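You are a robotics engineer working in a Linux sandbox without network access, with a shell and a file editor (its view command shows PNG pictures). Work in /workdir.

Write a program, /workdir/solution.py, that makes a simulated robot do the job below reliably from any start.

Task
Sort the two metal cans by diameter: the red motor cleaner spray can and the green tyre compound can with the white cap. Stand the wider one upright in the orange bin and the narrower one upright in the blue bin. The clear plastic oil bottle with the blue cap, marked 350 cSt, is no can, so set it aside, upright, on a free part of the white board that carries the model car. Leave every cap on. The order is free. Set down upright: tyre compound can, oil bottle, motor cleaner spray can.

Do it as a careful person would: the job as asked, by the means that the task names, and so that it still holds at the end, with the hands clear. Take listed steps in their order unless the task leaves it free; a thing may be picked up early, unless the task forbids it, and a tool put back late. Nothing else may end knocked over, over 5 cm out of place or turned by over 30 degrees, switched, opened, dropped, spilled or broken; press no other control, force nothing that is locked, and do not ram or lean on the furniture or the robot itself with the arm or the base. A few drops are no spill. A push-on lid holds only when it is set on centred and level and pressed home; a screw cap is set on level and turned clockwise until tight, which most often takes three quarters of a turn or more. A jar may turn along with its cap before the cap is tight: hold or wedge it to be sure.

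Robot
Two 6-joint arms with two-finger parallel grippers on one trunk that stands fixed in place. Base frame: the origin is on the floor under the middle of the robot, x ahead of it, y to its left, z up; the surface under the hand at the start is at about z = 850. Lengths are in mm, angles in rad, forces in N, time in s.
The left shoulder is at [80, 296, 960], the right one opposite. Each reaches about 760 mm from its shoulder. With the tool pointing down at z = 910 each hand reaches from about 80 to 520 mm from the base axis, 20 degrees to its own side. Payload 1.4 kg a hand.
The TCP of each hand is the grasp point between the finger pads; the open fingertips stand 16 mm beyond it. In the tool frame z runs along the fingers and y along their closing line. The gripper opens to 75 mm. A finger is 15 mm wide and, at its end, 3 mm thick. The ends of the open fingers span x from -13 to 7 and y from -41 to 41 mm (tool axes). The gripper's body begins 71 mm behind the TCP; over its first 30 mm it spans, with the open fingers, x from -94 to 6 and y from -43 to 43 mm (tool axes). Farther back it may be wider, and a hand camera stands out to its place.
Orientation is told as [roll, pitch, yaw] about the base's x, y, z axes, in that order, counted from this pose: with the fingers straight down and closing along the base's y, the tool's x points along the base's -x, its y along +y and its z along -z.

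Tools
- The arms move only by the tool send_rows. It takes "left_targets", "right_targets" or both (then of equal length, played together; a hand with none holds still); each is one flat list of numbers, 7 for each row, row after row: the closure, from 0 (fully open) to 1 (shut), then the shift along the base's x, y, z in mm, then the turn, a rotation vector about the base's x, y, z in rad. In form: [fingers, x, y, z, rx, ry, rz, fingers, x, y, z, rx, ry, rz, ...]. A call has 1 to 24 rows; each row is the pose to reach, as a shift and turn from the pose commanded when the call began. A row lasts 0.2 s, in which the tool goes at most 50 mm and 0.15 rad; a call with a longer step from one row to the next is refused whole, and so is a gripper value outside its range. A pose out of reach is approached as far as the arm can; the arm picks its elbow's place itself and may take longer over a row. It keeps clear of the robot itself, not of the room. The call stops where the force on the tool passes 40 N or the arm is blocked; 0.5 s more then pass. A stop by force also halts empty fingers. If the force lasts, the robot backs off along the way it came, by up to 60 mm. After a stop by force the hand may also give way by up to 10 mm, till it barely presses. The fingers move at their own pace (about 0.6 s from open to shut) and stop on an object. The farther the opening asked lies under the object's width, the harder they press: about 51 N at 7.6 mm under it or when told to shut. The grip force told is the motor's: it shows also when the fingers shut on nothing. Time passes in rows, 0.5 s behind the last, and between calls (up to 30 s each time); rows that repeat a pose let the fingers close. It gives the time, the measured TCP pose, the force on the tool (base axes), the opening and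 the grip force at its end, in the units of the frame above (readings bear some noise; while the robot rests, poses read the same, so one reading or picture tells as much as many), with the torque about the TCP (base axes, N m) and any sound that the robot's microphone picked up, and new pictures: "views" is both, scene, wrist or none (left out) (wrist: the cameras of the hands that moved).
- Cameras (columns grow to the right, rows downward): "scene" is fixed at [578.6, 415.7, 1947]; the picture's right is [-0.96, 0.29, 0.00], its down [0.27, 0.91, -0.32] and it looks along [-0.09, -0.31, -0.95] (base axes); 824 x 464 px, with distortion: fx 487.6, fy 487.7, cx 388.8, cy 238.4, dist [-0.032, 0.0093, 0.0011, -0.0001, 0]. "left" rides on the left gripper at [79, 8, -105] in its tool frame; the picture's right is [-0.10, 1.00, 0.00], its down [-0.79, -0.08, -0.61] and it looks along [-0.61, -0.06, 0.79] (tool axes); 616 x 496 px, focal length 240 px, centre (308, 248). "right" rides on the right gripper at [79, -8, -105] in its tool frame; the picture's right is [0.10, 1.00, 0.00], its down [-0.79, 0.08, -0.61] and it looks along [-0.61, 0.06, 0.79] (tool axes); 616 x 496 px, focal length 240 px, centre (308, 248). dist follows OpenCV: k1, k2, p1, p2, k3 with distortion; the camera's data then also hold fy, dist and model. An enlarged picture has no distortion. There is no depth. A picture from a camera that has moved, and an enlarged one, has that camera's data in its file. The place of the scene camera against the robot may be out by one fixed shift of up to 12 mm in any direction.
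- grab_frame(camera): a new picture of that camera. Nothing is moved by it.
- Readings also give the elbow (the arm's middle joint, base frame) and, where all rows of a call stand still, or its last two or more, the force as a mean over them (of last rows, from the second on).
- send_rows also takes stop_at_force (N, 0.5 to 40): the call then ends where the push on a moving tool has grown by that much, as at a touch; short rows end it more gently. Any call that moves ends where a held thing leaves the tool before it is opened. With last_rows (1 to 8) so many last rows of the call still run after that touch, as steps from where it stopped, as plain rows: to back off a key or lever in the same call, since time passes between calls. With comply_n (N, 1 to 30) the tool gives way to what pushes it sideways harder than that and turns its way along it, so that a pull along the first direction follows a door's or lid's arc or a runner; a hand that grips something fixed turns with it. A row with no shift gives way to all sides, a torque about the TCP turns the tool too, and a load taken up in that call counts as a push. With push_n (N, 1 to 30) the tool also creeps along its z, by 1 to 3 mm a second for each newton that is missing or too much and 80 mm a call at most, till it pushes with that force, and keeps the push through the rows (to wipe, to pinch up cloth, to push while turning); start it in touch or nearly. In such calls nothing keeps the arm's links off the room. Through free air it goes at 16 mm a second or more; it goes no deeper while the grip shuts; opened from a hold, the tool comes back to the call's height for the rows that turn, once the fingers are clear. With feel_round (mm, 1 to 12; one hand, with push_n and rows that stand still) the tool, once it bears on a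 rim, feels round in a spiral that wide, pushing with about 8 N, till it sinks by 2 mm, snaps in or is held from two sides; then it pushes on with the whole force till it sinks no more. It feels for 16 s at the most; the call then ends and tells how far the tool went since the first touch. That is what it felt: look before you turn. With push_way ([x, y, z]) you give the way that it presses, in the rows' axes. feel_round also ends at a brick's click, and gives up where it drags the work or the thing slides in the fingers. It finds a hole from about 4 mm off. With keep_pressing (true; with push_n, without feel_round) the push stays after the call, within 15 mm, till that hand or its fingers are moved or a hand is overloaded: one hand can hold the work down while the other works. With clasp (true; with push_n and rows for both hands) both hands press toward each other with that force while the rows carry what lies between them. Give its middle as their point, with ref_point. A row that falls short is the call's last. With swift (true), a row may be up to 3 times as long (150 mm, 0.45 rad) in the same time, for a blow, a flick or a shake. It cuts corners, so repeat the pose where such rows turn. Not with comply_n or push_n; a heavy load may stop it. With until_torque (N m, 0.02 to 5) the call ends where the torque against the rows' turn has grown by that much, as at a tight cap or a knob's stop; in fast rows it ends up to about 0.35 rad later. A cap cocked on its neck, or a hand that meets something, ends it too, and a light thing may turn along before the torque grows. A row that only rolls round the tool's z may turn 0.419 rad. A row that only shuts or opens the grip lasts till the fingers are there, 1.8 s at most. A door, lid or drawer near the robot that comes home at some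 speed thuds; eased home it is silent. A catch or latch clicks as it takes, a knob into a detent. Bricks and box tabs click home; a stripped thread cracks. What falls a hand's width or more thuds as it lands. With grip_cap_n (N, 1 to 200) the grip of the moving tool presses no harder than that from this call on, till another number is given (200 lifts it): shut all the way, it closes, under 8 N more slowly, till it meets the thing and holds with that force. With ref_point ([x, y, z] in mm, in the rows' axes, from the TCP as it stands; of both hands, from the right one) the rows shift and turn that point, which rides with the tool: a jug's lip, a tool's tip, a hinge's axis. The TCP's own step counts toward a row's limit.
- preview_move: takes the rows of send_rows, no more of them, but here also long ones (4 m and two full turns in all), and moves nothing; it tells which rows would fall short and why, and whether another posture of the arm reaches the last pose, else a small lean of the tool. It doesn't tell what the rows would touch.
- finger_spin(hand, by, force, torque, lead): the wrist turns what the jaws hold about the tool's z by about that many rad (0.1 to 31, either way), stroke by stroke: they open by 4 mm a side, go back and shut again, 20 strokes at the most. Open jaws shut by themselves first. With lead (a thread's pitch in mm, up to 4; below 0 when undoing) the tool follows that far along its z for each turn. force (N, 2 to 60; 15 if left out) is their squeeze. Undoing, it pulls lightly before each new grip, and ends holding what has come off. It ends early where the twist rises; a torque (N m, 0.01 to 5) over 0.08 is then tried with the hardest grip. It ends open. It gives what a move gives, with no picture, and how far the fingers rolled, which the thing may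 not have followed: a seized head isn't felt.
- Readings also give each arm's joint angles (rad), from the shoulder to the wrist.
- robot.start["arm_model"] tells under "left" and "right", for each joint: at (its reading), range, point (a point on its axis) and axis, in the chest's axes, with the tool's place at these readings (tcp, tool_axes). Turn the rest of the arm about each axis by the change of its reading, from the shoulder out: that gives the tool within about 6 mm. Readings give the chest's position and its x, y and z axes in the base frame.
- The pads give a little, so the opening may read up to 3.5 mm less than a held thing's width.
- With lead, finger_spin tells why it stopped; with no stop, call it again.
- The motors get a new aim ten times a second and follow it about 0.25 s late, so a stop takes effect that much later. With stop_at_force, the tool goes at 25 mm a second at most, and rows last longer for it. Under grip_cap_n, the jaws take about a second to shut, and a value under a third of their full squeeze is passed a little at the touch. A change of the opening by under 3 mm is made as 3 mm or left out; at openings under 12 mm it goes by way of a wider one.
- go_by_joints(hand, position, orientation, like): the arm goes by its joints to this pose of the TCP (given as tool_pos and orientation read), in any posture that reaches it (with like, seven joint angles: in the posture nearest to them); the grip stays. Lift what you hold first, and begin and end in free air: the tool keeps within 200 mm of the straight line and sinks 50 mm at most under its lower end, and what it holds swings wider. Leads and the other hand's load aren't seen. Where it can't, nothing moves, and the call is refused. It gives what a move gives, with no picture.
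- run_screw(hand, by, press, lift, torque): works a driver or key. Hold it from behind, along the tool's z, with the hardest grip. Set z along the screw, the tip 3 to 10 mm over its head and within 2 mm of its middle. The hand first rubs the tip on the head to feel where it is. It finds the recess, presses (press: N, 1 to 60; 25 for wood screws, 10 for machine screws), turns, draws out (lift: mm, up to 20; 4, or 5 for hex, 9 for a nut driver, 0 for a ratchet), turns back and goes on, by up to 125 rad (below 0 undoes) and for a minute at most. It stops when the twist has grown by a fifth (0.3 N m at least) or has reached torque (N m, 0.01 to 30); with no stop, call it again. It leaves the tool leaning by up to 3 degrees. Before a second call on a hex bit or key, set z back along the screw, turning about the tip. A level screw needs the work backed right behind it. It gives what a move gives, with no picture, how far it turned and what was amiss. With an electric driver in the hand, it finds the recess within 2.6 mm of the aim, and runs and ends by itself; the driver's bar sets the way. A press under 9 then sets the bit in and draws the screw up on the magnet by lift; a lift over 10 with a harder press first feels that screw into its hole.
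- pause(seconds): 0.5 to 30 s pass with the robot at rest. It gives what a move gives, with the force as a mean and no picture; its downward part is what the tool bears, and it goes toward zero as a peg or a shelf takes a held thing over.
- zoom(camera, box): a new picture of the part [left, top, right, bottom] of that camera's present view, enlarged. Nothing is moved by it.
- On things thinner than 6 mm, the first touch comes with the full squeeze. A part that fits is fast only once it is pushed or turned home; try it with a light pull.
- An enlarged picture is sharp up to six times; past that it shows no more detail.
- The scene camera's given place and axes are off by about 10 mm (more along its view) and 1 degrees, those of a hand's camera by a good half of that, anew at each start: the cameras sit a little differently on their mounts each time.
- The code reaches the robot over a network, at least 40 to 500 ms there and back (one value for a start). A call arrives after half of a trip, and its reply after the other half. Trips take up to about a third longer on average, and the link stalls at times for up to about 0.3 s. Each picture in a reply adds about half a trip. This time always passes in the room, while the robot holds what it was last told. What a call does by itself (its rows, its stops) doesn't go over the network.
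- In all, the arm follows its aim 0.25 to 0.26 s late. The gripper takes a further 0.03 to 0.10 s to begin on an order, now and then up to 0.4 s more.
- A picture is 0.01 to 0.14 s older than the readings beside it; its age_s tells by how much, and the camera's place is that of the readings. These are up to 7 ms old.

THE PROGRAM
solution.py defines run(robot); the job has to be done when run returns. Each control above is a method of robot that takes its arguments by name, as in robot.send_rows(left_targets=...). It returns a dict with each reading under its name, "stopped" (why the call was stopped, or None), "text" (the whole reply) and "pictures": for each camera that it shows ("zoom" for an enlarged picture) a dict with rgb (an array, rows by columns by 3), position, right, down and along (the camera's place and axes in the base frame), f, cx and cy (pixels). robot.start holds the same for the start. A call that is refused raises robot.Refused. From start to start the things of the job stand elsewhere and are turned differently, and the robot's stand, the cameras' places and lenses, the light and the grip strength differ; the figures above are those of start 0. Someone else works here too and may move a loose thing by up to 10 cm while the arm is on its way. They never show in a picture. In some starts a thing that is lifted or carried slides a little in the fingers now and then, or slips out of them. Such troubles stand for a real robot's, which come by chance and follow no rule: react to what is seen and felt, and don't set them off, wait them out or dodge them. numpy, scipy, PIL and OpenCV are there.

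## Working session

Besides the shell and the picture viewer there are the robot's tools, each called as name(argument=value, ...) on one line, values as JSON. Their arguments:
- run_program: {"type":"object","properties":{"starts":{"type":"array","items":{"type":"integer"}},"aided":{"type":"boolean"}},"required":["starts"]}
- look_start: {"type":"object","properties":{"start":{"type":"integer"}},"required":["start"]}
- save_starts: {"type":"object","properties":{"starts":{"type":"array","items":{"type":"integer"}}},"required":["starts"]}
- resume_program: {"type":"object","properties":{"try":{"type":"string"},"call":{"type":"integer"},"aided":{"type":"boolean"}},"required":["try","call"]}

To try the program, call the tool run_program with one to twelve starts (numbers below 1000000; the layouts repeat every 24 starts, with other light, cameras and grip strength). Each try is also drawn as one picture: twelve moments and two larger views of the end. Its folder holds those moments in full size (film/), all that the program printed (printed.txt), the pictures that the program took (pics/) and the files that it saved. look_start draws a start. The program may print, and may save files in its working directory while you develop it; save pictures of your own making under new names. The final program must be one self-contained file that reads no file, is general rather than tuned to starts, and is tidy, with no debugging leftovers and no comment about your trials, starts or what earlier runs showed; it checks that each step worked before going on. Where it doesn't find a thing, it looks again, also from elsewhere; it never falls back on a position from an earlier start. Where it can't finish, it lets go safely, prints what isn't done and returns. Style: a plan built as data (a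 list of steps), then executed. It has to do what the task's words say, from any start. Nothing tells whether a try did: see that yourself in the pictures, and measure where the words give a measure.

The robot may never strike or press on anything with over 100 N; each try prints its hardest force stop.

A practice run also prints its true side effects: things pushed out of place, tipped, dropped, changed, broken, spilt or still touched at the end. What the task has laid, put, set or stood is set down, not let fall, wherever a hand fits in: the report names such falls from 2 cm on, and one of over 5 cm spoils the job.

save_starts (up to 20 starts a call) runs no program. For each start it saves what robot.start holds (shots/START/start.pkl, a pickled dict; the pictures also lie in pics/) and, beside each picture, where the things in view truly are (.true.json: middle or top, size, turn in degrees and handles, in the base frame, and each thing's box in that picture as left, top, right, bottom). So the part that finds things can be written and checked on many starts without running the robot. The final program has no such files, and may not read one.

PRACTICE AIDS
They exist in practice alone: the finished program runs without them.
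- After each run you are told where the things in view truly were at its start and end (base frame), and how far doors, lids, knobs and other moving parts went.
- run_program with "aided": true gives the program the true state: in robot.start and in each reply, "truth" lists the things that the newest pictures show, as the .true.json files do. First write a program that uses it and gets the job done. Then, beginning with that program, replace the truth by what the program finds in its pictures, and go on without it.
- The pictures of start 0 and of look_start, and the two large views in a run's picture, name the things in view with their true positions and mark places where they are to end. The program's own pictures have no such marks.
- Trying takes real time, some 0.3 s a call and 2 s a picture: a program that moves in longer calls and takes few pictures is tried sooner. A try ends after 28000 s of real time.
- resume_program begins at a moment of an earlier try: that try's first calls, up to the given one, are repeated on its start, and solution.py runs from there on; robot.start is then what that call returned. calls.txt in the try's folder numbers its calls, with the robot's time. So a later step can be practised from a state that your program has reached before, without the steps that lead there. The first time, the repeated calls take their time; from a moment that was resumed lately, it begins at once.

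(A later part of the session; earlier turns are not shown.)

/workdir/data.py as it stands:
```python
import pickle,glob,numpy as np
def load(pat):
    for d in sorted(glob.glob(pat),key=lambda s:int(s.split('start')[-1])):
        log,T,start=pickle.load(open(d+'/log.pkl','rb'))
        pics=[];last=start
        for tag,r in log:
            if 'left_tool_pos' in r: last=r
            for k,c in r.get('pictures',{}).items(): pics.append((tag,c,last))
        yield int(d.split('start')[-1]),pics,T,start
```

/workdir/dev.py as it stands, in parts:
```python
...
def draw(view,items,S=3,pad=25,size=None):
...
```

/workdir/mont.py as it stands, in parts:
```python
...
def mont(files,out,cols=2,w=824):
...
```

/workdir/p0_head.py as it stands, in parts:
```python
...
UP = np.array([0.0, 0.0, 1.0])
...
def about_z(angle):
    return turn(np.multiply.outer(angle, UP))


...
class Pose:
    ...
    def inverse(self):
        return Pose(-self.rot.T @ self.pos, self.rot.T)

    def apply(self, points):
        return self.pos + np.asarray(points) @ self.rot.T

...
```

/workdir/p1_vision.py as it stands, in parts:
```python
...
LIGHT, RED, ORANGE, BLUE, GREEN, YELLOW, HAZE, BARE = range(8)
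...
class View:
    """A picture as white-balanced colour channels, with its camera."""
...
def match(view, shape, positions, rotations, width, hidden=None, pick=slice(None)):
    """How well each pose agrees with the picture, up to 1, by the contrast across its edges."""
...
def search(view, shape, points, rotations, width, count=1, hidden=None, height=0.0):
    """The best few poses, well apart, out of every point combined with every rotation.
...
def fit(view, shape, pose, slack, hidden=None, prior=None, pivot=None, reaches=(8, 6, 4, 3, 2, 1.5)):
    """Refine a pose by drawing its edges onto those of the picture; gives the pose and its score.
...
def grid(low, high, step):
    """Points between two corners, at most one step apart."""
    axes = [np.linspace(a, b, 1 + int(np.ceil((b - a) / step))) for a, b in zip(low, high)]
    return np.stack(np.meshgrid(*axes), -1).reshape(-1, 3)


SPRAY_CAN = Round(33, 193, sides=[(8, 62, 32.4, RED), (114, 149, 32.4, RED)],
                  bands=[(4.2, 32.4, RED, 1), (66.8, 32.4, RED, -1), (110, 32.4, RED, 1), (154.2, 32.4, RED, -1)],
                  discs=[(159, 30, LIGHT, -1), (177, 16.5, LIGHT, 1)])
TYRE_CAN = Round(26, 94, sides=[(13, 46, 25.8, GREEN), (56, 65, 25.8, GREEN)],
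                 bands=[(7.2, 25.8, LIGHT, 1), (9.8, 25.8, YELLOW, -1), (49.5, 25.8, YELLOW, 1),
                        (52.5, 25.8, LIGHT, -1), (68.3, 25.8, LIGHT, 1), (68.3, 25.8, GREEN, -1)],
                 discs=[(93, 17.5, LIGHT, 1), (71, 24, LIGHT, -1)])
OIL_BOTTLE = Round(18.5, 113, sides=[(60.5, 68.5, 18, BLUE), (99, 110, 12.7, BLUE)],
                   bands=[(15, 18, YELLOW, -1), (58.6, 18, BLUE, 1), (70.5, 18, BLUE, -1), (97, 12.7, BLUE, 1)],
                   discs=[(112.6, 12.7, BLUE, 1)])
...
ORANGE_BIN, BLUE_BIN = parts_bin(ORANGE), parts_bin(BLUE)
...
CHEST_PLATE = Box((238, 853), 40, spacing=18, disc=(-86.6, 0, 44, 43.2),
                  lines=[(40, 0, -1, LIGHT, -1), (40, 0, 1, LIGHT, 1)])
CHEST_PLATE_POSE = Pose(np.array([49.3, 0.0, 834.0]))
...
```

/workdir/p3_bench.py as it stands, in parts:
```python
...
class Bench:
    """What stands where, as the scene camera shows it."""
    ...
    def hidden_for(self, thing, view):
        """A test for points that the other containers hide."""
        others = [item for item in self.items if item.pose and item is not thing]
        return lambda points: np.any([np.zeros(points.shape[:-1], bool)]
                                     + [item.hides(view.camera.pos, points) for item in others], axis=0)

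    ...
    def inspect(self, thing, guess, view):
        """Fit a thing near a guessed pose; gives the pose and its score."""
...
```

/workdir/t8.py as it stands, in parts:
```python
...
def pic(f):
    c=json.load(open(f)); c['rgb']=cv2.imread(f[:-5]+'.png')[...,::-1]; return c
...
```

```bash
cd /workdir && ls runs/011_start1/pics | head -60 | tr '\n' ' '; cat mont.py; cat t8.py; cat dev.py
```

```text
000_left.json 000_left.png 000_right.json 000_right.png 000_scene.json 000_scene.png 009_left.json 009_left.png 010_right.json 010_right.png 011_scene.json 011_scene.png 012_zoom.json 012_zoom.png 013_zoom.json 013_zoom.png 014_zoom.json 014_zoom.png 015_zoom.json 015_zoom.png 016_zoom.json 016_zoom.png 017_zoom.json 017_zoom.png 018_zoom.json 018_zoom.png 019_zoom.json 019_zoom.png 022_left.json 022_left.png 024_left.json 024_left.png 026_left.json 026_left.png 029_left.json 029_left.png 032_left.json 032_left.png 038_left.json 038_left.png 041_left.json 041_left.png 043_left.json 043_left.png 045_left.json 045_left.png 048_left.json 048_left.png 050_left.json 050_left.png 056_scene.json 056_scene.png 057_zoom.json 057_zoom.png 058_zoom.json 058_zoom.png 059_zoom.json 059_zoom.png 060_zoom.json 060_zoom.png import sys,cv2,numpy as np
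def mont(files,out,cols=2,w=824):
    ims=[]
    for f in files:
        im=cv2.imread(f) if isinstance(f,str) else f
        im=cv2.resize(im,(w,int(im.shape[0]*w/im.shape[1])),interpolation=cv2.INTER_AREA)
        if isinstance(f,str): cv2.putText(im,f.split('/')[-1][:-4],(5,18),0,0.6,(0,0,255),1)
        ims.append(im)
    rows=[]
    for i in range(0,len(ims),cols):
        r=ims[i:i+cols]; h=max(x.shape[0] for x in r)
        r=[np.pad(x,((0,h-x.shape[0]),(0,0),(0,0))) for x in r]+[np.zeros((h,w,3),np.uint8)]*(cols-len(r))
        rows.append(np.hstack(r))
    cv2.imwrite(out,np.vstack(rows))
if __name__=='__main__': mont(sys.argv[4:],sys.argv[1],int(sys.argv[2]),int(sys.argv[3]))
from dev import *
import json
def pic(f):
    c=json.load(open(f)); c['rgb']=cv2.imread(f[:-5]+'.png')[...,::-1]; return c
if __name__=='__main__':
  for d in sorted(glob.glob('runs/010_start*'))+['runs/008_start0']:
    s=int(d.split('start')[1])
    for f in sorted(glob.glob(d+'/pics/*_scene.json'))[1::2]:
        v=View(pic(f))
        by=[t for t in json.load(open(f'shots/{s}/pics/000_scene.true.json'))['things'] if t['name']=='set-up board'][0]['centre'][1]
        out=[]
        P=grid([270,-640,850],[560,640,850],3); P=P[v.tint(BARE,P+58*UP,28)>0.93]
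        for g in search(v,CLEAR_CUP,P,np.eye(3),3,3):
            sc=match(v,CLEAR_CUP,g.pos[None],g.rot[None],3)[0]; out.append('%4d %4d %.2f'%(g.pos[0]-380,g.pos[1]-by-20,sc))
        print(s,' | '.join(out))
import sys,os,pickle,glob
exec(''.join(open('/workdir/'+f).read() for f in ('p0_head.py','p1_vision.py','p2_arm.py','p3_bench.py','p4_plan.py','p5_steps.py'))); trace=lambda *a:None
from mont import mont
from data import load
np.set_printoptions(precision=1,suppress=True,linewidth=200)
def tool(r,h): return Pose(np.array(r[h+'_tool_pos'],float), Rotation.from_euler('xyz',r[h+'_orientation']).as_matrix()@DOWN)
COL=[(0,255,0),(255,255,0),(255,255,0),(0,255,255),(255,0,255),(255,0,0)]
def draw(view,items,S=3,pad=25,size=None):
    im=cv2.resize(view.data['rgb'][...,::-1],None,fx=S,fy=S,interpolation=cv2.INTER_CUBIC); al=[]
    for shape,pose in items:
        P,_,_,seen=(x[0] for x in placed_edges(view,shape,pose.pos[None],pose.rot[None]))
        uv=(view.project(P[seen])+0.5)*S-0.5; al.append(uv)
        for q,ch in zip(uv,shape.channel[seen]): cv2.circle(im,tuple(np.round(q*16).astype(int)),20,COL[ch],-1,cv2.LINE_AA,4)
    al=np.vstack(al)
    if pad is None or not len(al): return im
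    c=(al.min(0)+al.max(0))/2; w=np.ptp(al,axis=0).max()/2+pad*S
    return cv2.getRectSubPix(im,(int(2*w),int(2*w)),tuple(float(x) for x in c))
def residuals(view,shape,pose,span=3):
    P,N,T,seen=(x[0] for x in placed_edges(view,shape,pose.pos[None],pose.rot[None]))
    px=view.project(P); n=unit(view.project(P+T)-px)[:,::-1]*[1,-1]
    g=((view.project(P+N)-px)*n).sum(1); n*=np.sign(g)[:,None]; g=np.abs(g)+1e-6
    st=np.linspace(-span,span,61); L=px[:,None]+(st[None,:,None]*g[:,None,None])*n[:,None]
    rise=view.sample(shape.channel[:,None],L+1.2*n[:,None])-view.sample(shape.channel[:,None],L-1.2*n[:,None])
    b=rise.argmax(1); s=rise.max(1)/CONTRAST[shape.channel]
    return np.where(seen&(s>0.3),st[b],np.nan), np.where(seen,s,np.nan)
SH={'motor cleaner can':SPRAY_CAN,'tyre compound can':TYRE_CAN,'damper oil bottle':OIL_BOTTLE}
def mount(c,r,h):
    v=View(c); t=tool(r,h); F=Fingers()
    p=search(v,F,t.pos+grid([-15]*3,[15]*3,3),t.rot,2)[0]
    p,sc=fit(v,F,p,[8]*3+[.01]*3,prior=t)
    return p.inverse()@t
def true_pose(T,n):
    t=T[n]; c=np.array(t['centre'],float)
    if n.startswith('bin'): return Pose(np.r_[c[:2],850],about_z(np.radians(t['yaw'])))
    R=turn([0,-np.radians(t['tilt']),0])
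    return Pose(c-R[:,2]*t['size'][2]/2,R)
def shape_of(T,n):
    if n in SH: return SH[n]
    return ORANGE_BIN if n==max((k for k in T if k.startswith('bin')),key=lambda k:T[k]['centre'][1]) else BLUE_BIN
def shots():
    import json
    for s in sorted(int(x) for x in os.listdir('shots')):
        st=pickle.load(open(f'shots/{s}/start.pkl','rb')); T={}
        for t in json.load(open(f'shots/{s}/pics/000_scene.true.json'))['things']: T[t['name'] if t['name']!='parts bin' else 'bin%d'%round(t['centre'][1])]=t
        yield s,st,T
class Multi:
    def __init__(s,items): s.items=items; s.channel=np.concatenate([a.channel for a,b in items])
    def edges(s,eyes,pick=slice(None)):
        out=[]
        for sh,p in s.items:
            P,N,T,v=sh.edges(p.inverse().apply(eyes)); out.append((p.apply(P),N@p.rot.T,T@p.rot.T,v))
        return [np.concatenate(x,1)[:,pick] for x in zip(*out)]
def true_cam(c,T):
    v=View(c); items=[(shape_of(T,n),true_pose(T,n)) for n in T if n.startswith('bin')]+[(BOARD,Pose(np.r_[T['set-up board']['centre'][:2],850.]))]
    M=Multi(items); p=search(v,M,grid([-60,-60,0],[60,60,0],4),np.eye(3),5)[0]
    p,sc=fit(v,M,p,[30,30,30,.03,.03,.03],pivot=np.array([500,0,850.]),reaches=(16,12,8,6,4,3,2))
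    return p.inverse(),sc
```

```bash
cd /workdir && ls runs/011_start1/pics/*.png | sed 's/.*\///' | sed -n '30,60p' | tr '\n' ' '; python3 mont.py v/a.png 3 520 runs/011_start1/pics/017_zoom.png runs/011_start1/pics/018_zoom.png runs/011_start1/pics/056_scene.png runs/011_start1/pics/058_zoom.png runs/011_start1/pics/061_zoom.png runs/011_start1/fit010_sight.jpg
```

```text
060_zoom.png 061_zoom.png 062_zoom.png 063_zoom.png 064_zoom.png 065_zoom.png 066_scene.png 067_zoom.png 068_zoom.png 069_zoom.png 070_zoom.png 071_zoom.png 072_zoom.png 073_zoom.png 074_zoom.png 077_left.png 078_left.png 082_right.png 083_right.png 084_right.png 087_zoom.png 088_scene.png 089_zoom.png 090_zoom.png 091_zoom.png 092_zoom.png 093_zoom.png 094_zoom.png 095_zoom.png 096_zoom.png 097_scene.png 
```

View /workdir/v/a.png

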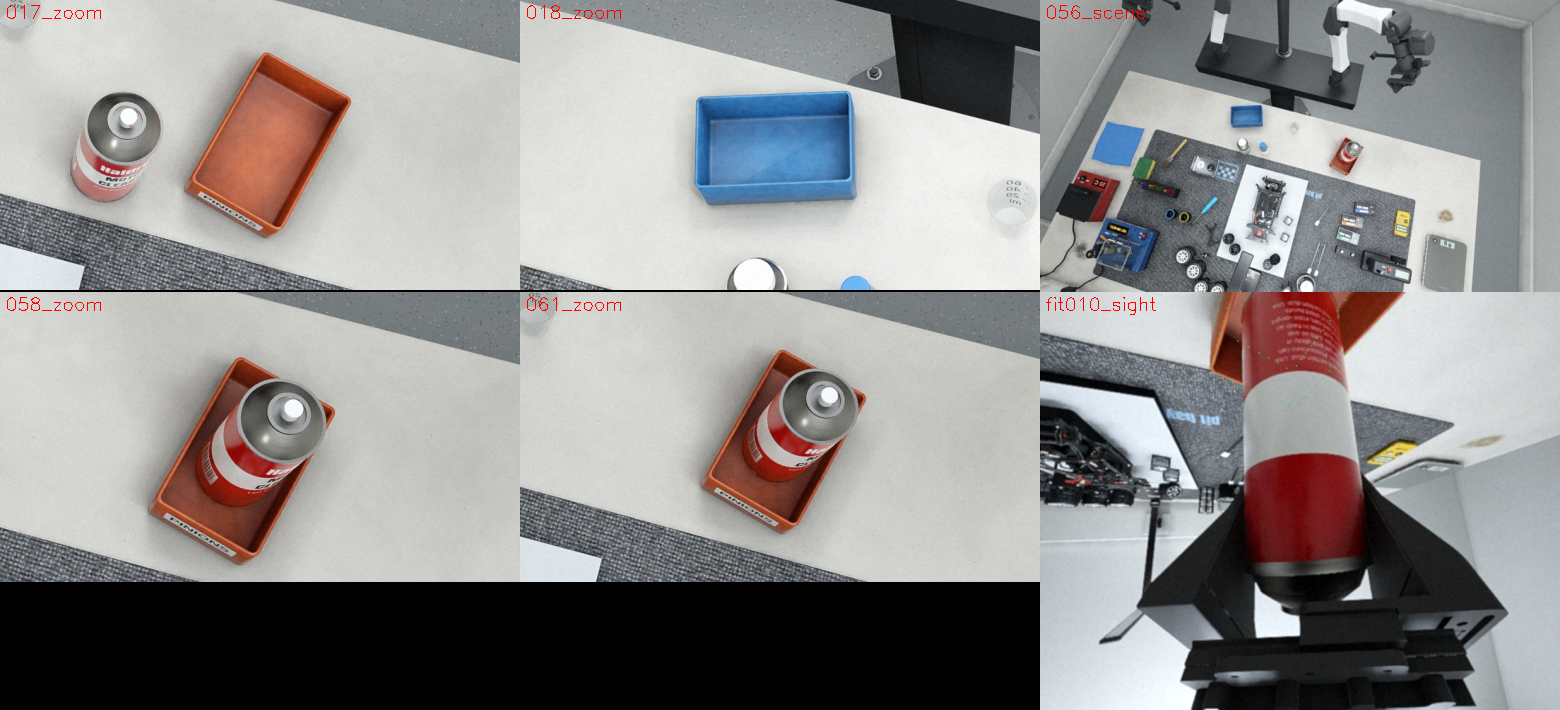

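```bash
cd /workdir && cat > t10.py <<'E'
from t8 import *
d='runs/011_start1/pics/'
v=View(pic(d+'011_scene.json')); plate=CHEST_PLATE_POSE
guess, = search(v, CHEST_PLATE, plate.pos + grid([-80, -80, 0], [80, 80, 0], 4), plate.rot, 6)
seen, score = fit(v, CHEST_PLATE, guess, [9, 9, 14] + [0.017] * 3, prior=plate, pivot=v.camera.pos, reaches=(20, 15, 10, 8, 6, 4, 3))
corr=plate@seen.inverse()
B=Bench(None); B.spray_can.pose=Pose(np.array([442.3,432.9,853.]))
g=Pose(np.array([436.2,432.9,850.]),about_z(np.radians(74)))
ims=[]
for f in ('017_zoom','061_zoom'):
    z=View(pic(d+f+'.json'),corr)
    p,sc=B.inspect(B.orange_bin,g,z); print(p.pos,sc)
    ims.append(draw(z,[(ORANGE_BIN,p)],S=2))
    ims.append(draw(z,[(ORANGE_BIN,g)],S=2))
    print(match(z,ORANGE_BIN,g.pos[None],g.rot[None],2,B.hidden_for(B.orange_bin,z)))
ims.append(cv2.cvtColor(np.clip(z.channels[ORANGE]*500,0,255).astype(np.uint8),cv2.COLOR_GRAY2BGR))
ims.append(cv2.cvtColor(np.clip(z.channels[RED]*500,0,255).astype(np.uint8),cv2.COLOR_GRAY2BGR))
mont(ims,'v/a.png',3,520)
E
python3 t10.py
```

```text
[426.9 435.7 849.9] 0.38857694697484074
[0.6]
[439.  434.  849.7] 0.39506232872493713
[0.1]
```

View /workdir/v/a.png

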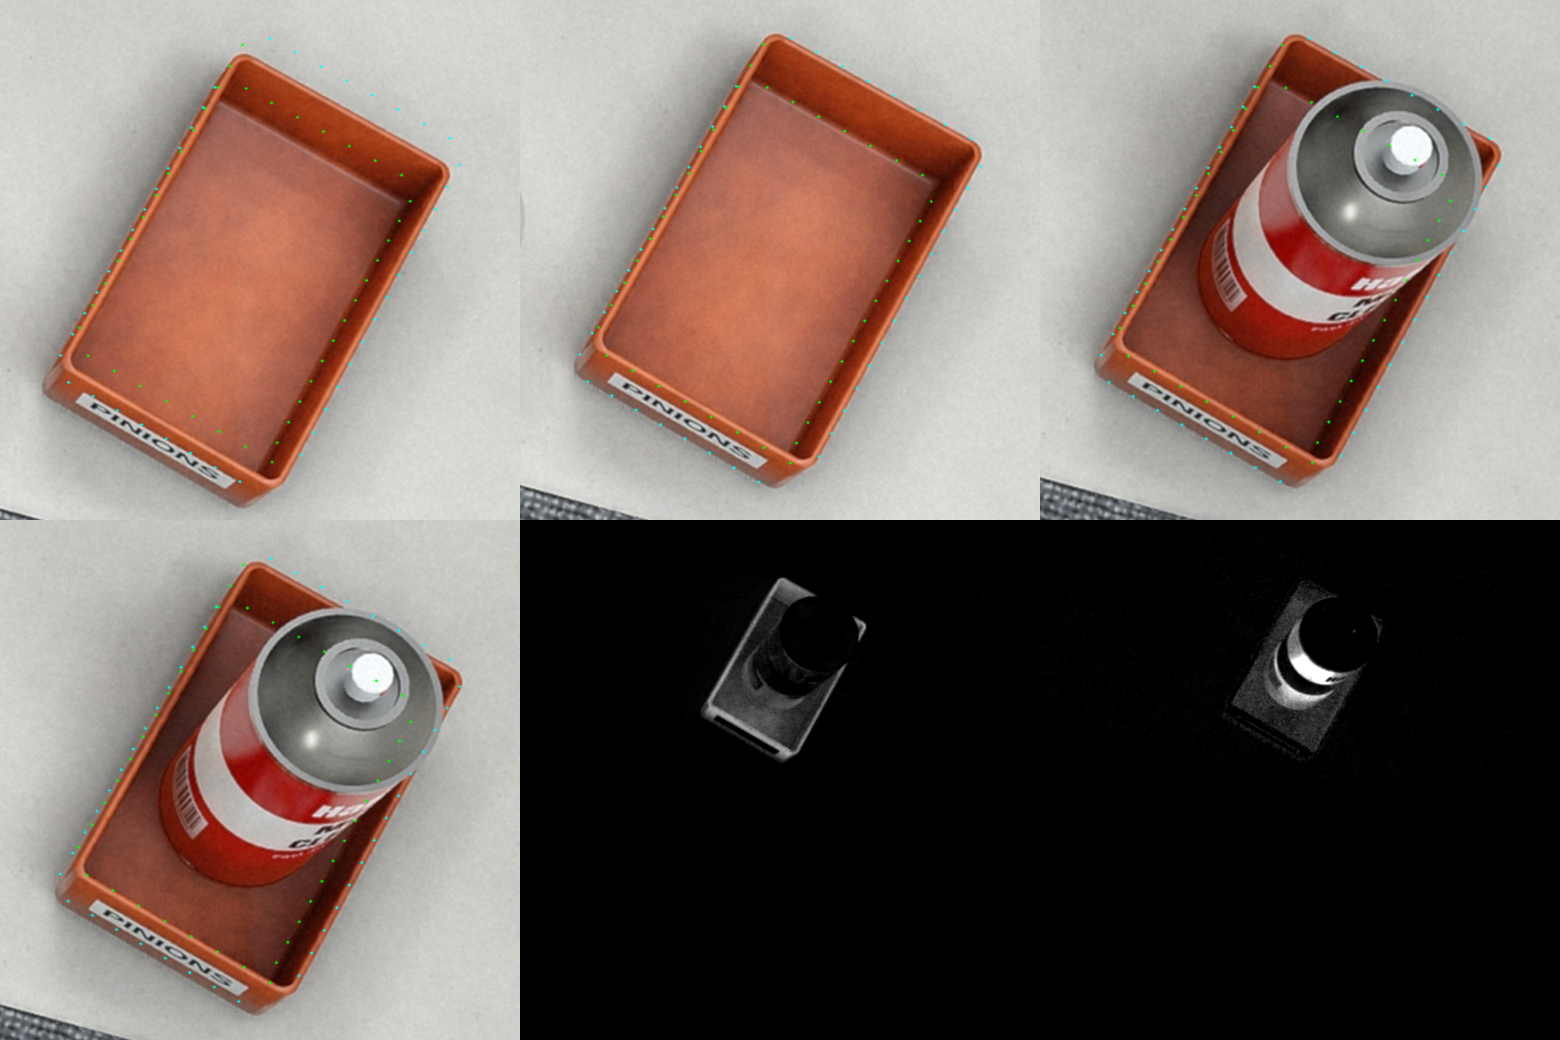

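```bash
cd /workdir && grep -v '^send\|^spots\|^miss\|^mount\|^load\|^touch\|^route\|^cups\|white board\|inspect oil\|^step retire\|^step withdraw\|^step calib\|^step put_back' runs/011_start1/trace.txt | cut -c1-130 | grep -n 'tyre\|blue\|SETBACK' | sed -n '18,75p'; ls runs/011_start1/pics | grep -c true
```

```text
102:inspect blue bin [370.68 -70.77 847.81] [ 0. -0.  1.] 0.62
104:inspect tyre compound can [525.85 -32.8  852.13] [-0.06  0.    1.  ] 0.51
108:inspect blue bin [370.52 -70.83 847.47] [ 0.01 -0.    1.  ] 0.62
114:sight 29 tyre compo off 2 [1.8 1.6 0.7] [ 0.1 -0.3  0. ] score 0.32 err [-15.    3.8  -9.6] [-1.7 -3.1  0.9]
144:inspect tyre compound can [525.86 -32.89 852.11] [-0.06  0.01  1.  ] 0.51
149:inspect blue bin [370.46 -70.94 847.12] [ 0. -0.  1.] 0.62
151:inspect tyre compound can [525.91 -32.85 852.19] [-0.07  0.01  1.  ] 0.51
155:inspect blue bin [370.32 -71.09 846.81] [ 0.01 -0.    1.  ] 0.62
161:sight 48 tyre compo off 3 [ 1.8  3.3 -0.7] [ 0.2 -0.2  0.1] score 0.37 err [-15.7   3.4 -10.8] [-1.6 -3.2  0.8]
166:SETBACK the motor cleaner spray can does not stand in its place
169:inspect tyre compound can [525.85 -32.84 852.12] [-0.07  0.01  1.  ] 0.51
173:inspect blue bin [370.2  -71.2  846.52] [ 0.01 -0.    1.  ] 0.62
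175:inspect tyre compound can [525.89 -32.87 852.14] [-0.07  0.01  1.  ] 0.51
179:inspect blue bin [370.15 -71.28 846.23] [ 0.01 -0.    1.  ] 0.62
185:sight 51 tyre compo off 2 [ 2.2  0.5 -0. ] [-0.  -0.3  0. ] score 0.35 err [-15.    2.9 -12.4] [-1.6 -2.9  0.9]
226:inspect tyre compound can [525.86 -32.81 852.13] [-0.07  0.    1.  ] 0.51
231:inspect blue bin [370.03 -71.39 845.94] [ 0. -0.  1.] 0.62
233:inspect tyre compound can [525.79 -32.8  852.13] [-0.06  0.    1.  ] 0.5
237:inspect blue bin [369.95 -71.5  845.68] [ 0.01 -0.    1.  ] 0.62
243:sight 71 tyre compo off 2 [ 1.5  1.  -1.8] [ 0.  -0.2  0. ] score 0.39 err [-15.    2.  -15.2] [-1.6 -2.8  0.9]
267:inspect tyre compound can [525.91 -32.91 852.15] [-0.07  0.01  1.  ] 0.51
272:inspect blue bin [369.89 -71.59 845.4 ] [ 0.01 -0.    1.  ] 0.62
274:inspect tyre compound can [525.89 -32.89 852.14] [-0.07  0.01  1.  ] 0.5
278:inspect blue bin [369.79 -71.7  845.17] [0. 0. 1.] 0.62
284:sight 87 tyre compo off 2 [ 2.   0.7 -1. ] [-0.  -0.2  0. ] score 0.37 err [-14.6   1.3 -17.6] [-1.6 -2.5  0.9]
289:step approach tyre compound can
290:move right pitch 0.65 grasp [522.4 -32.6 906. ] swing 0.01 target [369.8 -71.7 848.2] cost 1.9 blue bin 898.0
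291:sight 88 tyre compo off 2 [ 0.2 -1.3 11.4] [ 0.6  0.2 -0.1] score 0.57 err [-9.   4.6 -8.1] [-1.2 -2.4  0.5]
292:step grasp tyre compound can
293:sight 89 tyre compo off 2 [1.7 0.1 2.1] [ 0.5  0.4 -0.1] score 0.6 err [-6.6  6.9 -7.3] [-0.7 -2.4  0. ]
294:sight 90 tyre compo off 3 [ 2.8 -1.5  0.9] [ 0.1  0.4 -0.1] score 0.64 err [-4.4 10.1 -7.7] [-0.5 -2.7 -0.2]
295:sight 91 tyre compo off 0 [ 0.2 -0.  -0.3] [-0.   0.3 -0. ] score 0.64 err [-4.  10.4 -8.2] [-0.4 -3.  -0.3]
296:sight 92 tyre compo off 2 [0.9 1.1 0.1] [-0.   0.1  0. ] score 0.63 err [-2.7 10.  -8.9] [-0.4 -3.1 -0.3]
297:sight 93 tyre compo off 2 [1.2 0.9 0.2] [-0.1  0.4 -0. ] score 0.64 err [-0.9 10.  -9.8] [-0.3 -3.6 -0.3]
298:step lift tyre compound can
299:truth ('tyre comp', [512.0, -41.0, 982.0], -91.0, 1)
300:step carry tyre compound can
301:truth ('tyre comp', [361.0, -135.0, 983.0], -90.0, 1)
302:sight 96 blue bin off 3 [-0.9  3.1 -0.5] [-0.9  0.4  1.3] score 0.57 err [  3.2   6.7 -11.4] [-0.  -4.4  1.1]
303:truth ('tyre comp', [371.0, -67.0, 954.0], -89.0, 1)
304:sight 98 blue bin off 5 [ 2.6 -4.   2.5] [0.  0.  0.6] score 0.63 err [ 4.4 11.6 -9.3] [ 0.3 -4.4  1.6]
305:sight 100 blue bin off 1 [ 0.5 -1.4 -0.3] [ 0.1  0.2 -0.3] score 0.61 err [ 4.1 13.3 -9.3] [ 0.3 -4.5  1.3]
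306:step set_down tyre compound can
307:truth ('tyre comp', [377.0, -67.0, 933.0], -92.0, 3)
308:sight 102 blue bin off 1 [ 0.2  1.2 -1.1] [ 0.1 -0.2  0.1] score 0.6 err [  4.   12.4 -10.6] [ 0.4 -4.4  1.4]
309:truth ('tyre comp', [379.0, -66.0, 901.0], -92.0, 4)
312:inspect tyre compound can [376.5  -67.26 853.05] [-0.  0.  1.] 0.38
313:inspect tyre compound can [ 723.57 -457.08  850.02] [0.05 0.   1.  ] 0.2
314:inspect tyre compound can [661.68 212.82 867.  ] [0. 0. 1.] 0.21
315:inspect tyre compound can [376.59 -67.28 853.08] [-0.  0.  1.] 0.37
316:inspect tyre compound can [ 768.67 -459.52  876.06] [-1. -0. -0.] 0.14
317:inspect tyre compound can [ 724.53 -405.91  876.02] [ 0. -1. -0.] 0.27
318:inspect tyre compound can [ 682.15 -449.19  875.98] [ 0.99 -0.17  0.  ] 0.16
319:inspect tyre compound can [ 723.71 -420.95  864.72] [ 0.05 -0.75  0.66] 0.49
323:inspect blue bin [371.02 -70.78 844.89] [ 0. -0.  1.] 0.57
325:inspect tyre compound can [ 723.65 -421.49  867.86] [ 0.06 -0.71  0.7 ] 0.42
329:inspect blue bin [371.08 -70.85 844.65] [0. 0. 1.] 0.58
335:sight 106 tyre compo off 11 [ -9.5   6.7 -16. ] [0.7 1.5 0.2] score 0.2 err [ -0.7  10.  -10.2] [ 1.1 -5.9  1.3]
0
```

```bash
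cd /workdir && ls runs/011_start7 | grep -v fit; for s in 7; do grep -v '^send\|^spots\|^miss\|^mount\|^route\|^cups\|white board\|^step retire\|^step withdraw\|^step calib\|^step put_back\|^sight' runs/011_start$s/trace.txt | cut -c1-130; done
```

```text
calls.txt
film
film.png
pics
printed.txt
solution.py
trace.txt
step unfold
step survey
truth ('tyre comp', [527.0, -30.0, 897.0], -90.0, 4) ('bin45', [403.0, 45.0, 875.0], 6.0, 0) ('damper oi', [533.0, 66.0, 905.0], -
plate 0.69 [ 4.11  1.85 17.18]
inspect motor cleaner spray can [522.82 277.37 850.17] [-0.05 -0.01  1.  ] 0.53
inspect tyre compound can [523.38 -27.86 849.97] [-0.01 -0.01  1.  ] 0.79
inspect oil bottle [529.66  67.62 850.05] [-0. -0.  1.] 0.77
inspect orange bin [479.6  389.03 849.8 ] [-0.01 -0.    1.  ] 0.73
inspect blue bin [401.59  46.34 849.37] [-0.01  0.01  1.  ] 0.67
step approach motor cleaner spray can
move left pitch 0.75 grasp [517.  276.7 972. ] swing 0.06 target [479.6 389.  852.8] cost 0.3 orange bin 898.0
truth ('measuring', [380.0, 170.0, 879.0], -90.0, 0)
step grasp motor cleaner spray can
step lift motor cleaner spray can
truth ('motor cle', [525.0, 277.0, 1031.0], -1.0, 0)
load 6 motor clea slid [-1.3  0.6 -3.7] [0.1 0.1 0. ] score 0.68
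step carry motor cleaner spray can
truth ('motor cle', [453.0, 308.0, 1027.0], 10.0, 1)
load 7 motor clea slid [-0.  -0.4 -0.5] [ 0.   0.1 -0. ] score 0.57
truth ('motor cle', [478.0, 389.0, 1006.0], 13.0, 2)
load 9 motor clea slid [ 0.6 -0.5  0.1] [-0.3 -0.2 -0. ] score 0.54
step set_down motor cleaner spray can
truth ('motor cle', [480.0, 389.0, 972.0], 12.0, 1)
load 11 motor clea slid [0.2 1.  0.3] [ 0.4 -0.1 -0. ] score 0.52
touch 11 34.07 [ 1.39  1.95 28.87]
truth ('motor cle', [482.0, 390.0, 945.0], 12.0, 1)
load 13 motor clea slid [-0.4  0.4  0. ] [0.2 0.  0. ] score 0.5
touch 12 27.4 [4.6  2.87 1.57]
step survey
inspect motor cleaner spray can [483.2  392.   852.95] [-0.02 -0.    1.  ] 0.33
inspect motor cleaner spray can [483.16 391.81 852.98] [-0.02 -0.    1.  ] 0.33
inspect motor cleaner spray can [ 587.86 -172.7   850.04] [-0.02 -0.01  1.  ] 0.09
inspect motor cleaner spray can [696.09 404.71 850.01] [0. 0. 1.] 0.04
inspect motor cleaner spray can [445.02 389.74 885.96] [0.97 0.26 0.  ] 0.19
inspect motor cleaner spray can [513.7  408.34 885.93] [-0.96 -0.27  0.  ] 0.18
inspect motor cleaner spray can [359.25 375.41 885.94] [0.98 0.19 0.  ] 0.14
inspect motor cleaner spray can [511.96 411.73 878.96] [-0.66 -0.52  0.54] 0.15
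inspect motor cleaner spray can [383.5  333.38 863.19] [ 0.41 -0.19  0.89] 0.09
inspect tyre compound can [523.41 -28.49 850.4 ] [-0.01 -0.    1.  ] 0.76
inspect oil bottle [529.9   67.67 850.1 ] [-0. -0.  1.] 0.77
inspect orange bin [479.9  389.08 849.59] [-0.02 -0.    1.  ] 0.49
inspect blue bin [401.62  46.41 848.87] [-0.01  0.01  1.  ] 0.65
inspect motor cleaner spray can [483.34 391.89 852.98] [-0.03 -0.    1.  ] 0.33
inspect motor cleaner spray can [ 585.26 -186.35  849.98] [ 0.01 -0.02  1.  ] 0.03
inspect motor cleaner spray can [583.92 -32.71 850.  ] [-0.   -0.01  1.  ] 0.11
inspect motor cleaner spray can [444.61 390.08 885.91] [0.97 0.25 0.  ] 0.2
inspect motor cleaner spray can [513.95 408.3  886.  ] [-0.96 -0.27 -0.  ] 0.17
inspect motor cleaner spray can [359.33 374.79 885.86] [0.98 0.19 0.  ] 0.14
inspect motor cleaner spray can [512.   412.4  879.47] [-0.65 -0.54  0.53] 0.16
inspect motor cleaner spray can [383.72 333.22 863.48] [ 0.41 -0.19  0.89] 0.09
inspect tyre compound can [523.37 -28.35 850.32] [-0.01 -0.    1.  ] 0.77
inspect oil bottle [529.69  67.32 850.13] [-0. -0.  1.] 0.77
inspect orange bin [480.   389.12 849.47] [-0.02  0.    1.  ] 0.48
inspect blue bin [401.58  46.47 848.47] [-0.01  0.01  1.  ] 0.64
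inspect motor cleaner spray can [495.57 394.45 853.01] [-0.01 -0.01  1.  ] 0.43
inspect motor cleaner spray can [ 633.29 -279.41  850.1 ] [ 0.   -0.01  1.  ] 0.27
inspect motor cleaner spray can [ 639.35 -284.66  849.96] [-0.01  0.    1.  ] 0.26
inspect motor cleaner spray can [703.21 458.58 883.02] [-0.19  0.98  0.  ] 0.29
inspect motor cleaner spray can [738.39 565.59 882.84] [-0.82 -0.57  0.  ] 0.25
inspect motor cleaner spray can [735.67 377.84 883.02] [-0.32  0.95 -0.  ] 0.28
inspect motor cleaner spray can [524.78 485.61 885.8 ] [-0.62 -0.63  0.47] 0.2
inspect motor cleaner spray can [517.65 401.15 867.12] [-0.34 -0.15  0.93] 0.31
step confirm motor cleaner spray can
step approach oil bottle
step grasp oil bottle
step lift oil bottle
SETBACK the oil bottle slipped out of the hand
step survey
inspect motor cleaner spray can [483.45 391.82 853.28] [-0.03 -0.    1.  ] 0.33
inspect motor cleaner spray can [483.17 391.75 852.98] [-0.02 -0.    1.  ] 0.33
inspect motor cleaner spray can [ 582.77 -172.98  850.01] [ 0.01 -0.01  1.  ] 0.14
inspect motor cleaner spray can [ 585.96 -200.44  849.97] [-0.01  0.    1.  ] 0.1
inspect motor cleaner spray can [444.63 390.13 885.93] [0.97 0.25 0.  ] 0.2
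inspect motor cleaner spray can [513.52 409.73 885.97] [-0.96 -0.28  0.  ] 0.2
inspect motor cleaner spray can [359.28 374.93 885.89] [0.98 0.19 0.  ] 0.14
inspect motor cleaner spray can [512.7  412.06 879.51] [-0.66 -0.53  0.53] 0.16
inspect motor cleaner spray can [384.85 332.87 862.61] [ 0.41 -0.19  0.89] 0.1
inspect tyre compound can [523.36 -28.55 850.31] [-0.01 -0.    1.  ] 0.76
inspect oil bottle [530.95  63.96 850.09] [ 0. -0.  1.] 0.77
inspect orange bin [479.98 389.14 849.39] [-0.02  0.    1.  ] 0.47
inspect blue bin [401.47  46.58 848.09] [-0.01  0.01  1.  ] 0.64
inspect motor cleaner spray can [483.32 391.77 853.  ] [-0.02 -0.    1.  ] 0.33
inspect motor cleaner spray can [ 587.11 -172.45  850.01] [-0.01 -0.01  1.  ] 0.09
inspect motor cleaner spray can [696.23 404.67 850.  ] [0. 0. 1.] 0.02
inspect motor cleaner spray can [444.79 389.73 885.95] [0.97 0.26 0.  ] 0.2
inspect motor cleaner spray can [513.74 408.14 885.96] [-0.97 -0.26  0.  ] 0.18
inspect motor cleaner spray can [359.37 375.   885.91] [0.98 0.19 0.  ] 0.14
inspect motor cleaner spray can [512.3  412.47 879.76] [-0.66 -0.54  0.53] 0.16
inspect motor cleaner spray can [384.97 329.61 860.89] [ 0.41 -0.17  0.9 ] 0.1
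inspect tyre compound can [523.45 -28.45 850.32] [-0.01 -0.    1.  ] 0.76
inspect oil bottle [531.03  63.98 850.12] [ 0. -0.  1.] 0.77
inspect orange bin [479.96 389.19 849.31] [-0.02  0.    1.  ] 0.47
inspect blue bin [401.4   46.71 847.77] [-0.01  0.01  1.  ] 0.64
inspect motor cleaner spray can [489.37 395.45 852.98] [ 0.   -0.01  1.  ] 0.61
step approach oil bottle
step grasp oil bottle
step lift oil bottle
truth ('damper oi', [534.0, 63.0, 994.0], 4.0, 1)
load 26 oil bottle slid [-0.1  0.2  0.3] [-0.4  1.3  0. ] score 0.5
step carry oil bottle
truth ('damper oi', [593.0, 275.0, 1003.0], -7.0, 3)
load 27 oil bottle slid [-0.7 -0.3 -0.3] [ 0.2  0.7 -0. ] score 0.49
truth ('damper oi', [636.0, 258.0, 943.0], -7.0, 4)
load 29 oil bottle slid [ 0.6  0.8 -0.3] [0.2 0.1 0. ] score 0.51
step set_down oil bottle
truth ('damper oi', [639.0, 255.0, 923.0], -7.0, 6)
load 31 oil bottle slid [ 0.5 -0.8  0.4] [-0.4 -0.3  0. ] score 0.52
touch 10 21.23 [ 5.47 -0.98  2.46]
step survey
inspect motor cleaner spray can [483.23 391.83 853.22] [-0.02 -0.    1.  ] 0.33
inspect motor cleaner spray can [483.37 391.89 852.99] [-0.03 -0.    1.  ] 0.33
inspect motor cleaner spray can [ 583.61 -171.7   850.07] [ 0.01 -0.02  1.  ] 0.07
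inspect motor cleaner spray can [ 586.32 -197.75  849.98] [-0.01 -0.    1.  ] 0.16
inspect motor cleaner spray can [444.75 389.92 885.93] [0.97 0.26 0.  ] 0.2
inspect motor cleaner spray can [513.44 408.78 885.95] [-0.97 -0.26  0.  ] 0.19
inspect motor cleaner spray can [359.61 374.14 885.98] [0.98 0.2  0.  ] 0.14
inspect motor cleaner spray can [516.01 411.57 881.87] [-0.69 -0.52  0.51] 0.14
inspect motor cleaner spray can [383.98 328.83 860.94] [ 0.41 -0.16  0.9 ] 0.1
inspect tyre compound can [523.45 -29.47 850.35] [-0.01  0.01  1.  ] 0.72
inspect oil bottle [641.87 257.37 867.18] [ 0. -0.  1.] 0.52
inspect orange bin [479.95 389.24 849.23] [-0.02  0.    1.  ] 0.47
inspect blue bin [401.34  46.76 847.42] [-0.01  0.01  1.  ] 0.63
inspect motor cleaner spray can [483.32 391.87 852.98] [-0.03 -0.    1.  ] 0.33
inspect motor cleaner spray can [ 588.19 -174.36  849.99] [-0.02  0.01  1.  ] 0.16
inspect motor cleaner spray can [ 583.21 -193.92  850.05] [ 0.02 -0.02  1.  ] 0.04
inspect motor cleaner spray can [444.94 389.55 886.01] [ 0.96  0.26 -0.  ] 0.19
inspect motor cleaner spray can [513.73 408.35 885.93] [-0.96 -0.27  0.  ] 0.18
inspect motor cleaner spray can [359.55 374.35 886.02] [ 0.98  0.2  -0.  ] 0.14
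inspect motor cleaner spray can [512.87 411.92 879.77] [-0.66 -0.53  0.53] 0.16
inspect motor cleaner spray can [384.11 327.87 860.85] [ 0.41 -0.16  0.9 ] 0.1
inspect tyre compound can [523.31 -28.42 850.38] [-0.01 -0.    1.  ] 0.77
inspect oil bottle [641.95 257.42 867.27] [ 0. -0.  1.] 0.52
inspect orange bin [479.98 389.28 849.15] [-0.02  0.    1.  ] 0.47
inspect blue bin [401.27  46.85 847.11] [-0.01  0.01  1.  ] 0.63
inspect motor cleaner spray can [495.31 402.39 853.17] [ 0.02 -0.01  1.  ] 0.52
step confirm oil bottle
step approach tyre compound can
move right pitch 0.61 grasp [522.6 -28.6 904.4] swing 0.05 target [401.3  46.8 850.1] cost 4.0 blue bin 898.0
step grasp tyre compound can
step lift tyre compound can
SETBACK the tyre compound can slipped out of the hand
step survey
truth ('tyre comp', [505.0, -28.0, 895.0], -89.0, 0)
inspect motor cleaner spray can [483.3  391.59 853.74] [-0.02 -0.01  1.  ] 0.32
inspect motor cleaner spray can [483.2  391.86 852.98] [-0.02 -0.    1.  ] 0.33
inspect motor cleaner spray can [ 582.5  -170.48  850.05] [ 0.01 -0.02  1.  ] 0.13
inspect motor cleaner spray can [697.09 403.66 850.  ] [0.   0.01 1.  ] 0.07
inspect motor cleaner spray can [513.41 409.18 885.97] [-0.96 -0.27  0.  ] 0.2
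inspect motor cleaner spray can [445.22 389.28 885.99] [0.96 0.28 0.  ] 0.19
inspect motor cleaner spray can [359.5  374.13 885.89] [0.98 0.2  0.  ] 0.14
inspect motor cleaner spray can [512.6  412.16 879.77] [-0.66 -0.54  0.53] 0.15
inspect motor cleaner spray can [386.2  329.08 860.29] [ 0.4  -0.16  0.9 ] 0.11
inspect tyre compound can [502.19 -22.55 850.36] [ 0.01 -0.04  1.  ] 0.82
inspect oil bottle [641.86 257.31 867.25] [ 0. -0.  1.] 0.52
inspect orange bin [479.95 389.3  849.08] [-0.02  0.    1.  ] 0.47
inspect blue bin [401.22  46.93 846.82] [-0.01  0.01  1.  ] 0.63
inspect motor cleaner spray can [483.36 391.91 852.98] [-0.03 -0.    1.  ] 0.33
inspect motor cleaner spray can [ 581.65 -175.25  849.95] [0.02 0.01 1.  ] 0.06
inspect motor cleaner spray can [ 585.95 -197.29  849.99] [-0.01 -0.01  1.  ] -0.03
inspect motor cleaner spray can [444.99 390.02 885.93] [0.97 0.25 0.  ] 0.18
inspect motor cleaner spray can [513.39 408.65 885.98] [-0.97 -0.26 -0.  ] 0.2
inspect motor cleaner spray can [359.52 374.36 885.92] [0.98 0.2  0.  ] 0.14
inspect motor cleaner spray can [514.16 411.53 880.56] [-0.67 -0.52  0.52] 0.15
inspect motor cleaner spray can [381.24 331.36 863.09] [ 0.42 -0.18  0.89] 0.09
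inspect tyre compound can [501.82 -23.15 851.14] [ 0.02 -0.04  1.  ] 0.82
inspect oil bottle [641.96 257.41 867.25] [ 0. -0.  1.] 0.52
inspect orange bin [479.95 389.33 849.06] [-0.02  0.    1.  ] 0.47
inspect blue bin [401.16  46.99 846.56] [-0.01  0.01  1.  ] 0.63
inspect motor cleaner spray can [489.39 395.35 853.07] [ 0.01 -0.    1.  ] 0.51
step approach tyre compound can
move left pitch 0.66 grasp [502.8 -25.2 905.1] swing 0.07 target [401.2  47.  849.6] cost 4.0 blue bin 898.0
step grasp tyre compound can
step lift tyre compound can
truth ('tyre comp', [505.0, -26.0, 981.0], -89.0, 3)
load 45 tyre compo slid [-1.5  1.9 -0.2] [ 0.7  1.3 -0.1] score 0.7
step carry tyre compound can
truth ('tyre comp', [354.0, 2.0, 989.0], -67.0, 3)
load 46 tyre compo slid [ 0.5 -0.3 -0.4] [ 0.3  0.  -0. ] score 0.66
truth ('tyre comp', [401.0, 48.0, 965.0], -68.0, 3)
load 48 tyre compo slid [ 0.1 -0.4 -0.3] [-0.2  0.6 -0.1] score 0.66
step set_down tyre compound can
truth ('tyre comp', [405.0, 47.0, 934.0], -68.0, 3)
load 50 tyre compo slid [-0.1  0.6  0. ] [ 0.3  0.3 -0.1] score 0.62
touch 11 31.24 [ 1.23  1.71 36.06]
truth ('tyre comp', [407.0, 44.0, 900.0], -68.0, 4)
load 52 tyre compo slid [ 2.9 -1.5  0.9] [-0.6 -1.4  0. ] score 0.29
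touch 15 33.91 [ 4.3  -1.51  2.1 ]
step survey
inspect motor cleaner spray can [483.28 391.74 853.26] [-0.02 -0.    1.  ] 0.33
inspect motor cleaner spray can [483.25 391.84 852.99] [-0.02 -0.    1.  ] 0.33
inspect motor cleaner spray can [ 585.68 -176.81  849.94] [-0.    0.02  1.  ] 0.08
inspect motor cleaner spray can [ 586.34 -128.41  850.  ] [-0.01  0.    1.  ] 0.11
inspect motor cleaner spray can [444.28 388.61 886.  ] [ 0.96  0.28 -0.  ] 0.19
inspect motor cleaner spray can [513.81 408.32 885.94] [-0.96 -0.27  0.  ] 0.18
inspect motor cleaner spray can [359.38 374.92 885.89] [0.98 0.19 0.  ] 0.14
inspect motor cleaner spray can [515.72 411.69 881.69] [-0.68 -0.52  0.51] 0.14
inspect motor cleaner spray can [379.71 333.48 863.99] [ 0.43 -0.19  0.88] 0.1
inspect tyre compound can [406.05  42.92 853.2 ] [0.03 0.02 1.  ] 0.45
inspect oil bottle [641.95 257.38 867.26] [ 0. -0.  1.] 0.52
inspect orange bin [479.91 389.38 849.  ] [-0.02 -0.    1.  ] 0.47
inspect blue bin [403.66  45.33 846.3 ] [-0.01  0.01  1.  ] 0.59
inspect motor cleaner spray can [483.15 391.79 853.  ] [-0.02 -0.    1.  ] 0.33
inspect motor cleaner spray can [ 582.83 -173.1   850.05] [ 0.01 -0.    1.  ] 0.11
inspect motor cleaner spray can [582.26 -89.12 849.96] [ 0. -0.  1.] 0.08
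inspect motor cleaner spray can [444.83 389.71 885.99] [ 0.97  0.25 -0.  ] 0.19
inspect motor cleaner spray can [513.3  409.23 885.96] [-0.96 -0.27  0.  ] 0.2
inspect motor cleaner spray can [359.4  374.51 885.94] [0.98 0.2  0.  ] 0.14
inspect motor cleaner spray can [507.85 412.68 876.67] [-0.63 -0.53  0.56] 0.15
inspect motor cleaner spray can [384.25 328.45 861.02] [ 0.41 -0.16  0.9 ] 0.1
inspect tyre compound can [406.43  42.43 854.31] [0.03 0.02 1.  ] 0.39
inspect oil bottle [641.89 257.44 867.25] [ 0. -0.  1.] 0.52
inspect orange bin [479.95 389.41 848.96] [-0.02 -0.    1.  ] 0.47
inspect blue bin [403.62  45.32 846.1 ] [-0.01  0.01  1.  ] 0.58
inspect motor cleaner spray can [483.38 390.36 852.93] [-0.01 -0.01  1.  ] 0.47
inspect motor cleaner spray can [694.54 501.78 850.01] [ 0. -0.  1.] 0.39
inspect motor cleaner spray can [ 642.96 -277.73  850.18] [ 0.01 -0.01  1.  ] 0.29
inspect motor cleaner spray can [625.92 456.69 884.16] [ 0.85  0.52 -0.01] 0.47
inspect motor cleaner spray can [675.66 524.4  883.36] [ 0.18 -0.98 -0.  ] 0.42
inspect motor cleaner spray can [690.19 456.93 883.02] [-0.26  0.97  0.  ] 0.42
inspect motor cleaner spray can [397.86 384.69 882.59] [0.87 0.19 0.45] 0.31
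inspect motor cleaner spray can [640.97 478.58 862.79] [0.36 0.06 0.93] 0.39
step confirm tyre compound can
```

```bash
cd /workdir && cat > t11.py <<'E'
from t8 import *
def corr_of(d):
    f=sorted(glob.glob(d+'/pics/*_scene.json'))[1]
    v=View(pic(f)); plate=CHEST_PLATE_POSE
    guess, = search(v, CHEST_PLATE, plate.pos + grid([-80, -80, 0], [80, 80, 0], 4), plate.rot, 6)
    seen, score = fit(v, CHEST_PLATE, guess, [9, 9, 14] + [0.017] * 3, prior=plate, pivot=v.camera.pos, reaches=(20, 15, 10, 8, 6, 4, 3))
    return plate@seen.inverse()
def last_zooms(d):
    sc=sorted(glob.glob(d+'/pics/*_scene.json'))[-1]; n=int(sc.split('/')[-1].split('_')[0])
    return sc,[f for f in sorted(glob.glob(d+'/pics/*_zoom.json')) if int(f.split('/')[-1].split('_')[0])>n]
def zoom_at(files,corr,p):
    best=None
    for f in files:
        c=json.load(open(f)); a=np.array(c['along']); o=np.array(c['position'])
        R=np.column_stack([c[k] for k in ('right','down','along')]); q=R.T@(corr.inverse().apply(p)-o)
        uv=q[:2]/q[2]*c['f']+[c['cx'],c['cy']]; im=cv2.imread(f[:-5]+'.png').shape
        e=np.linalg.norm((uv-np.array(im[1::-1])/2))/c['f']+ (c['f']<1500)
        if best is None or e<best[0]: best=(e,f)
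    return View(pic(best[1]),corr)
if __name__=='__main__':
    ims=[]
    for d,items in (('runs/011_start7',[(SPRAY_CAN,[483.3,391.7,853]),(TYRE_CAN,[406,43,853]),(OIL_BOTTLE,[641.9,257.4,867])]),('runs/011_start1',[(SPRAY_CAN,[434,441,853]),(TYRE_CAN,[376.5,-67.3,853]),(OIL_BOTTLE,[651,248,867])])):
        corr=corr_of(d); sc,zs=last_zooms(d)
        for sh,p in items:
            p=Pose(np.array(p,float)); z=zoom_at(zs,corr,p.pos+sh.height/2*UP)
            p,s=fit(z,sh,p,[10,10,1,.035,.035,0]); print(p.pos,round(s,2)); ims.append(draw(z,[(sh,p)],S=3,pad=40))
    mont(ims,'v/a.png',3,480)
E
python3 t11.py
```

```text
[483.3 391.9 853. ] 0.33
[406.   43.  853.2] 0.46
[641.9 257.4 867.2] 0.52
[433.7 440.5 853.1] 0.47
[376.5 -67.3 853. ] 0.36
[650.  248.4 867.1] 0.78
```

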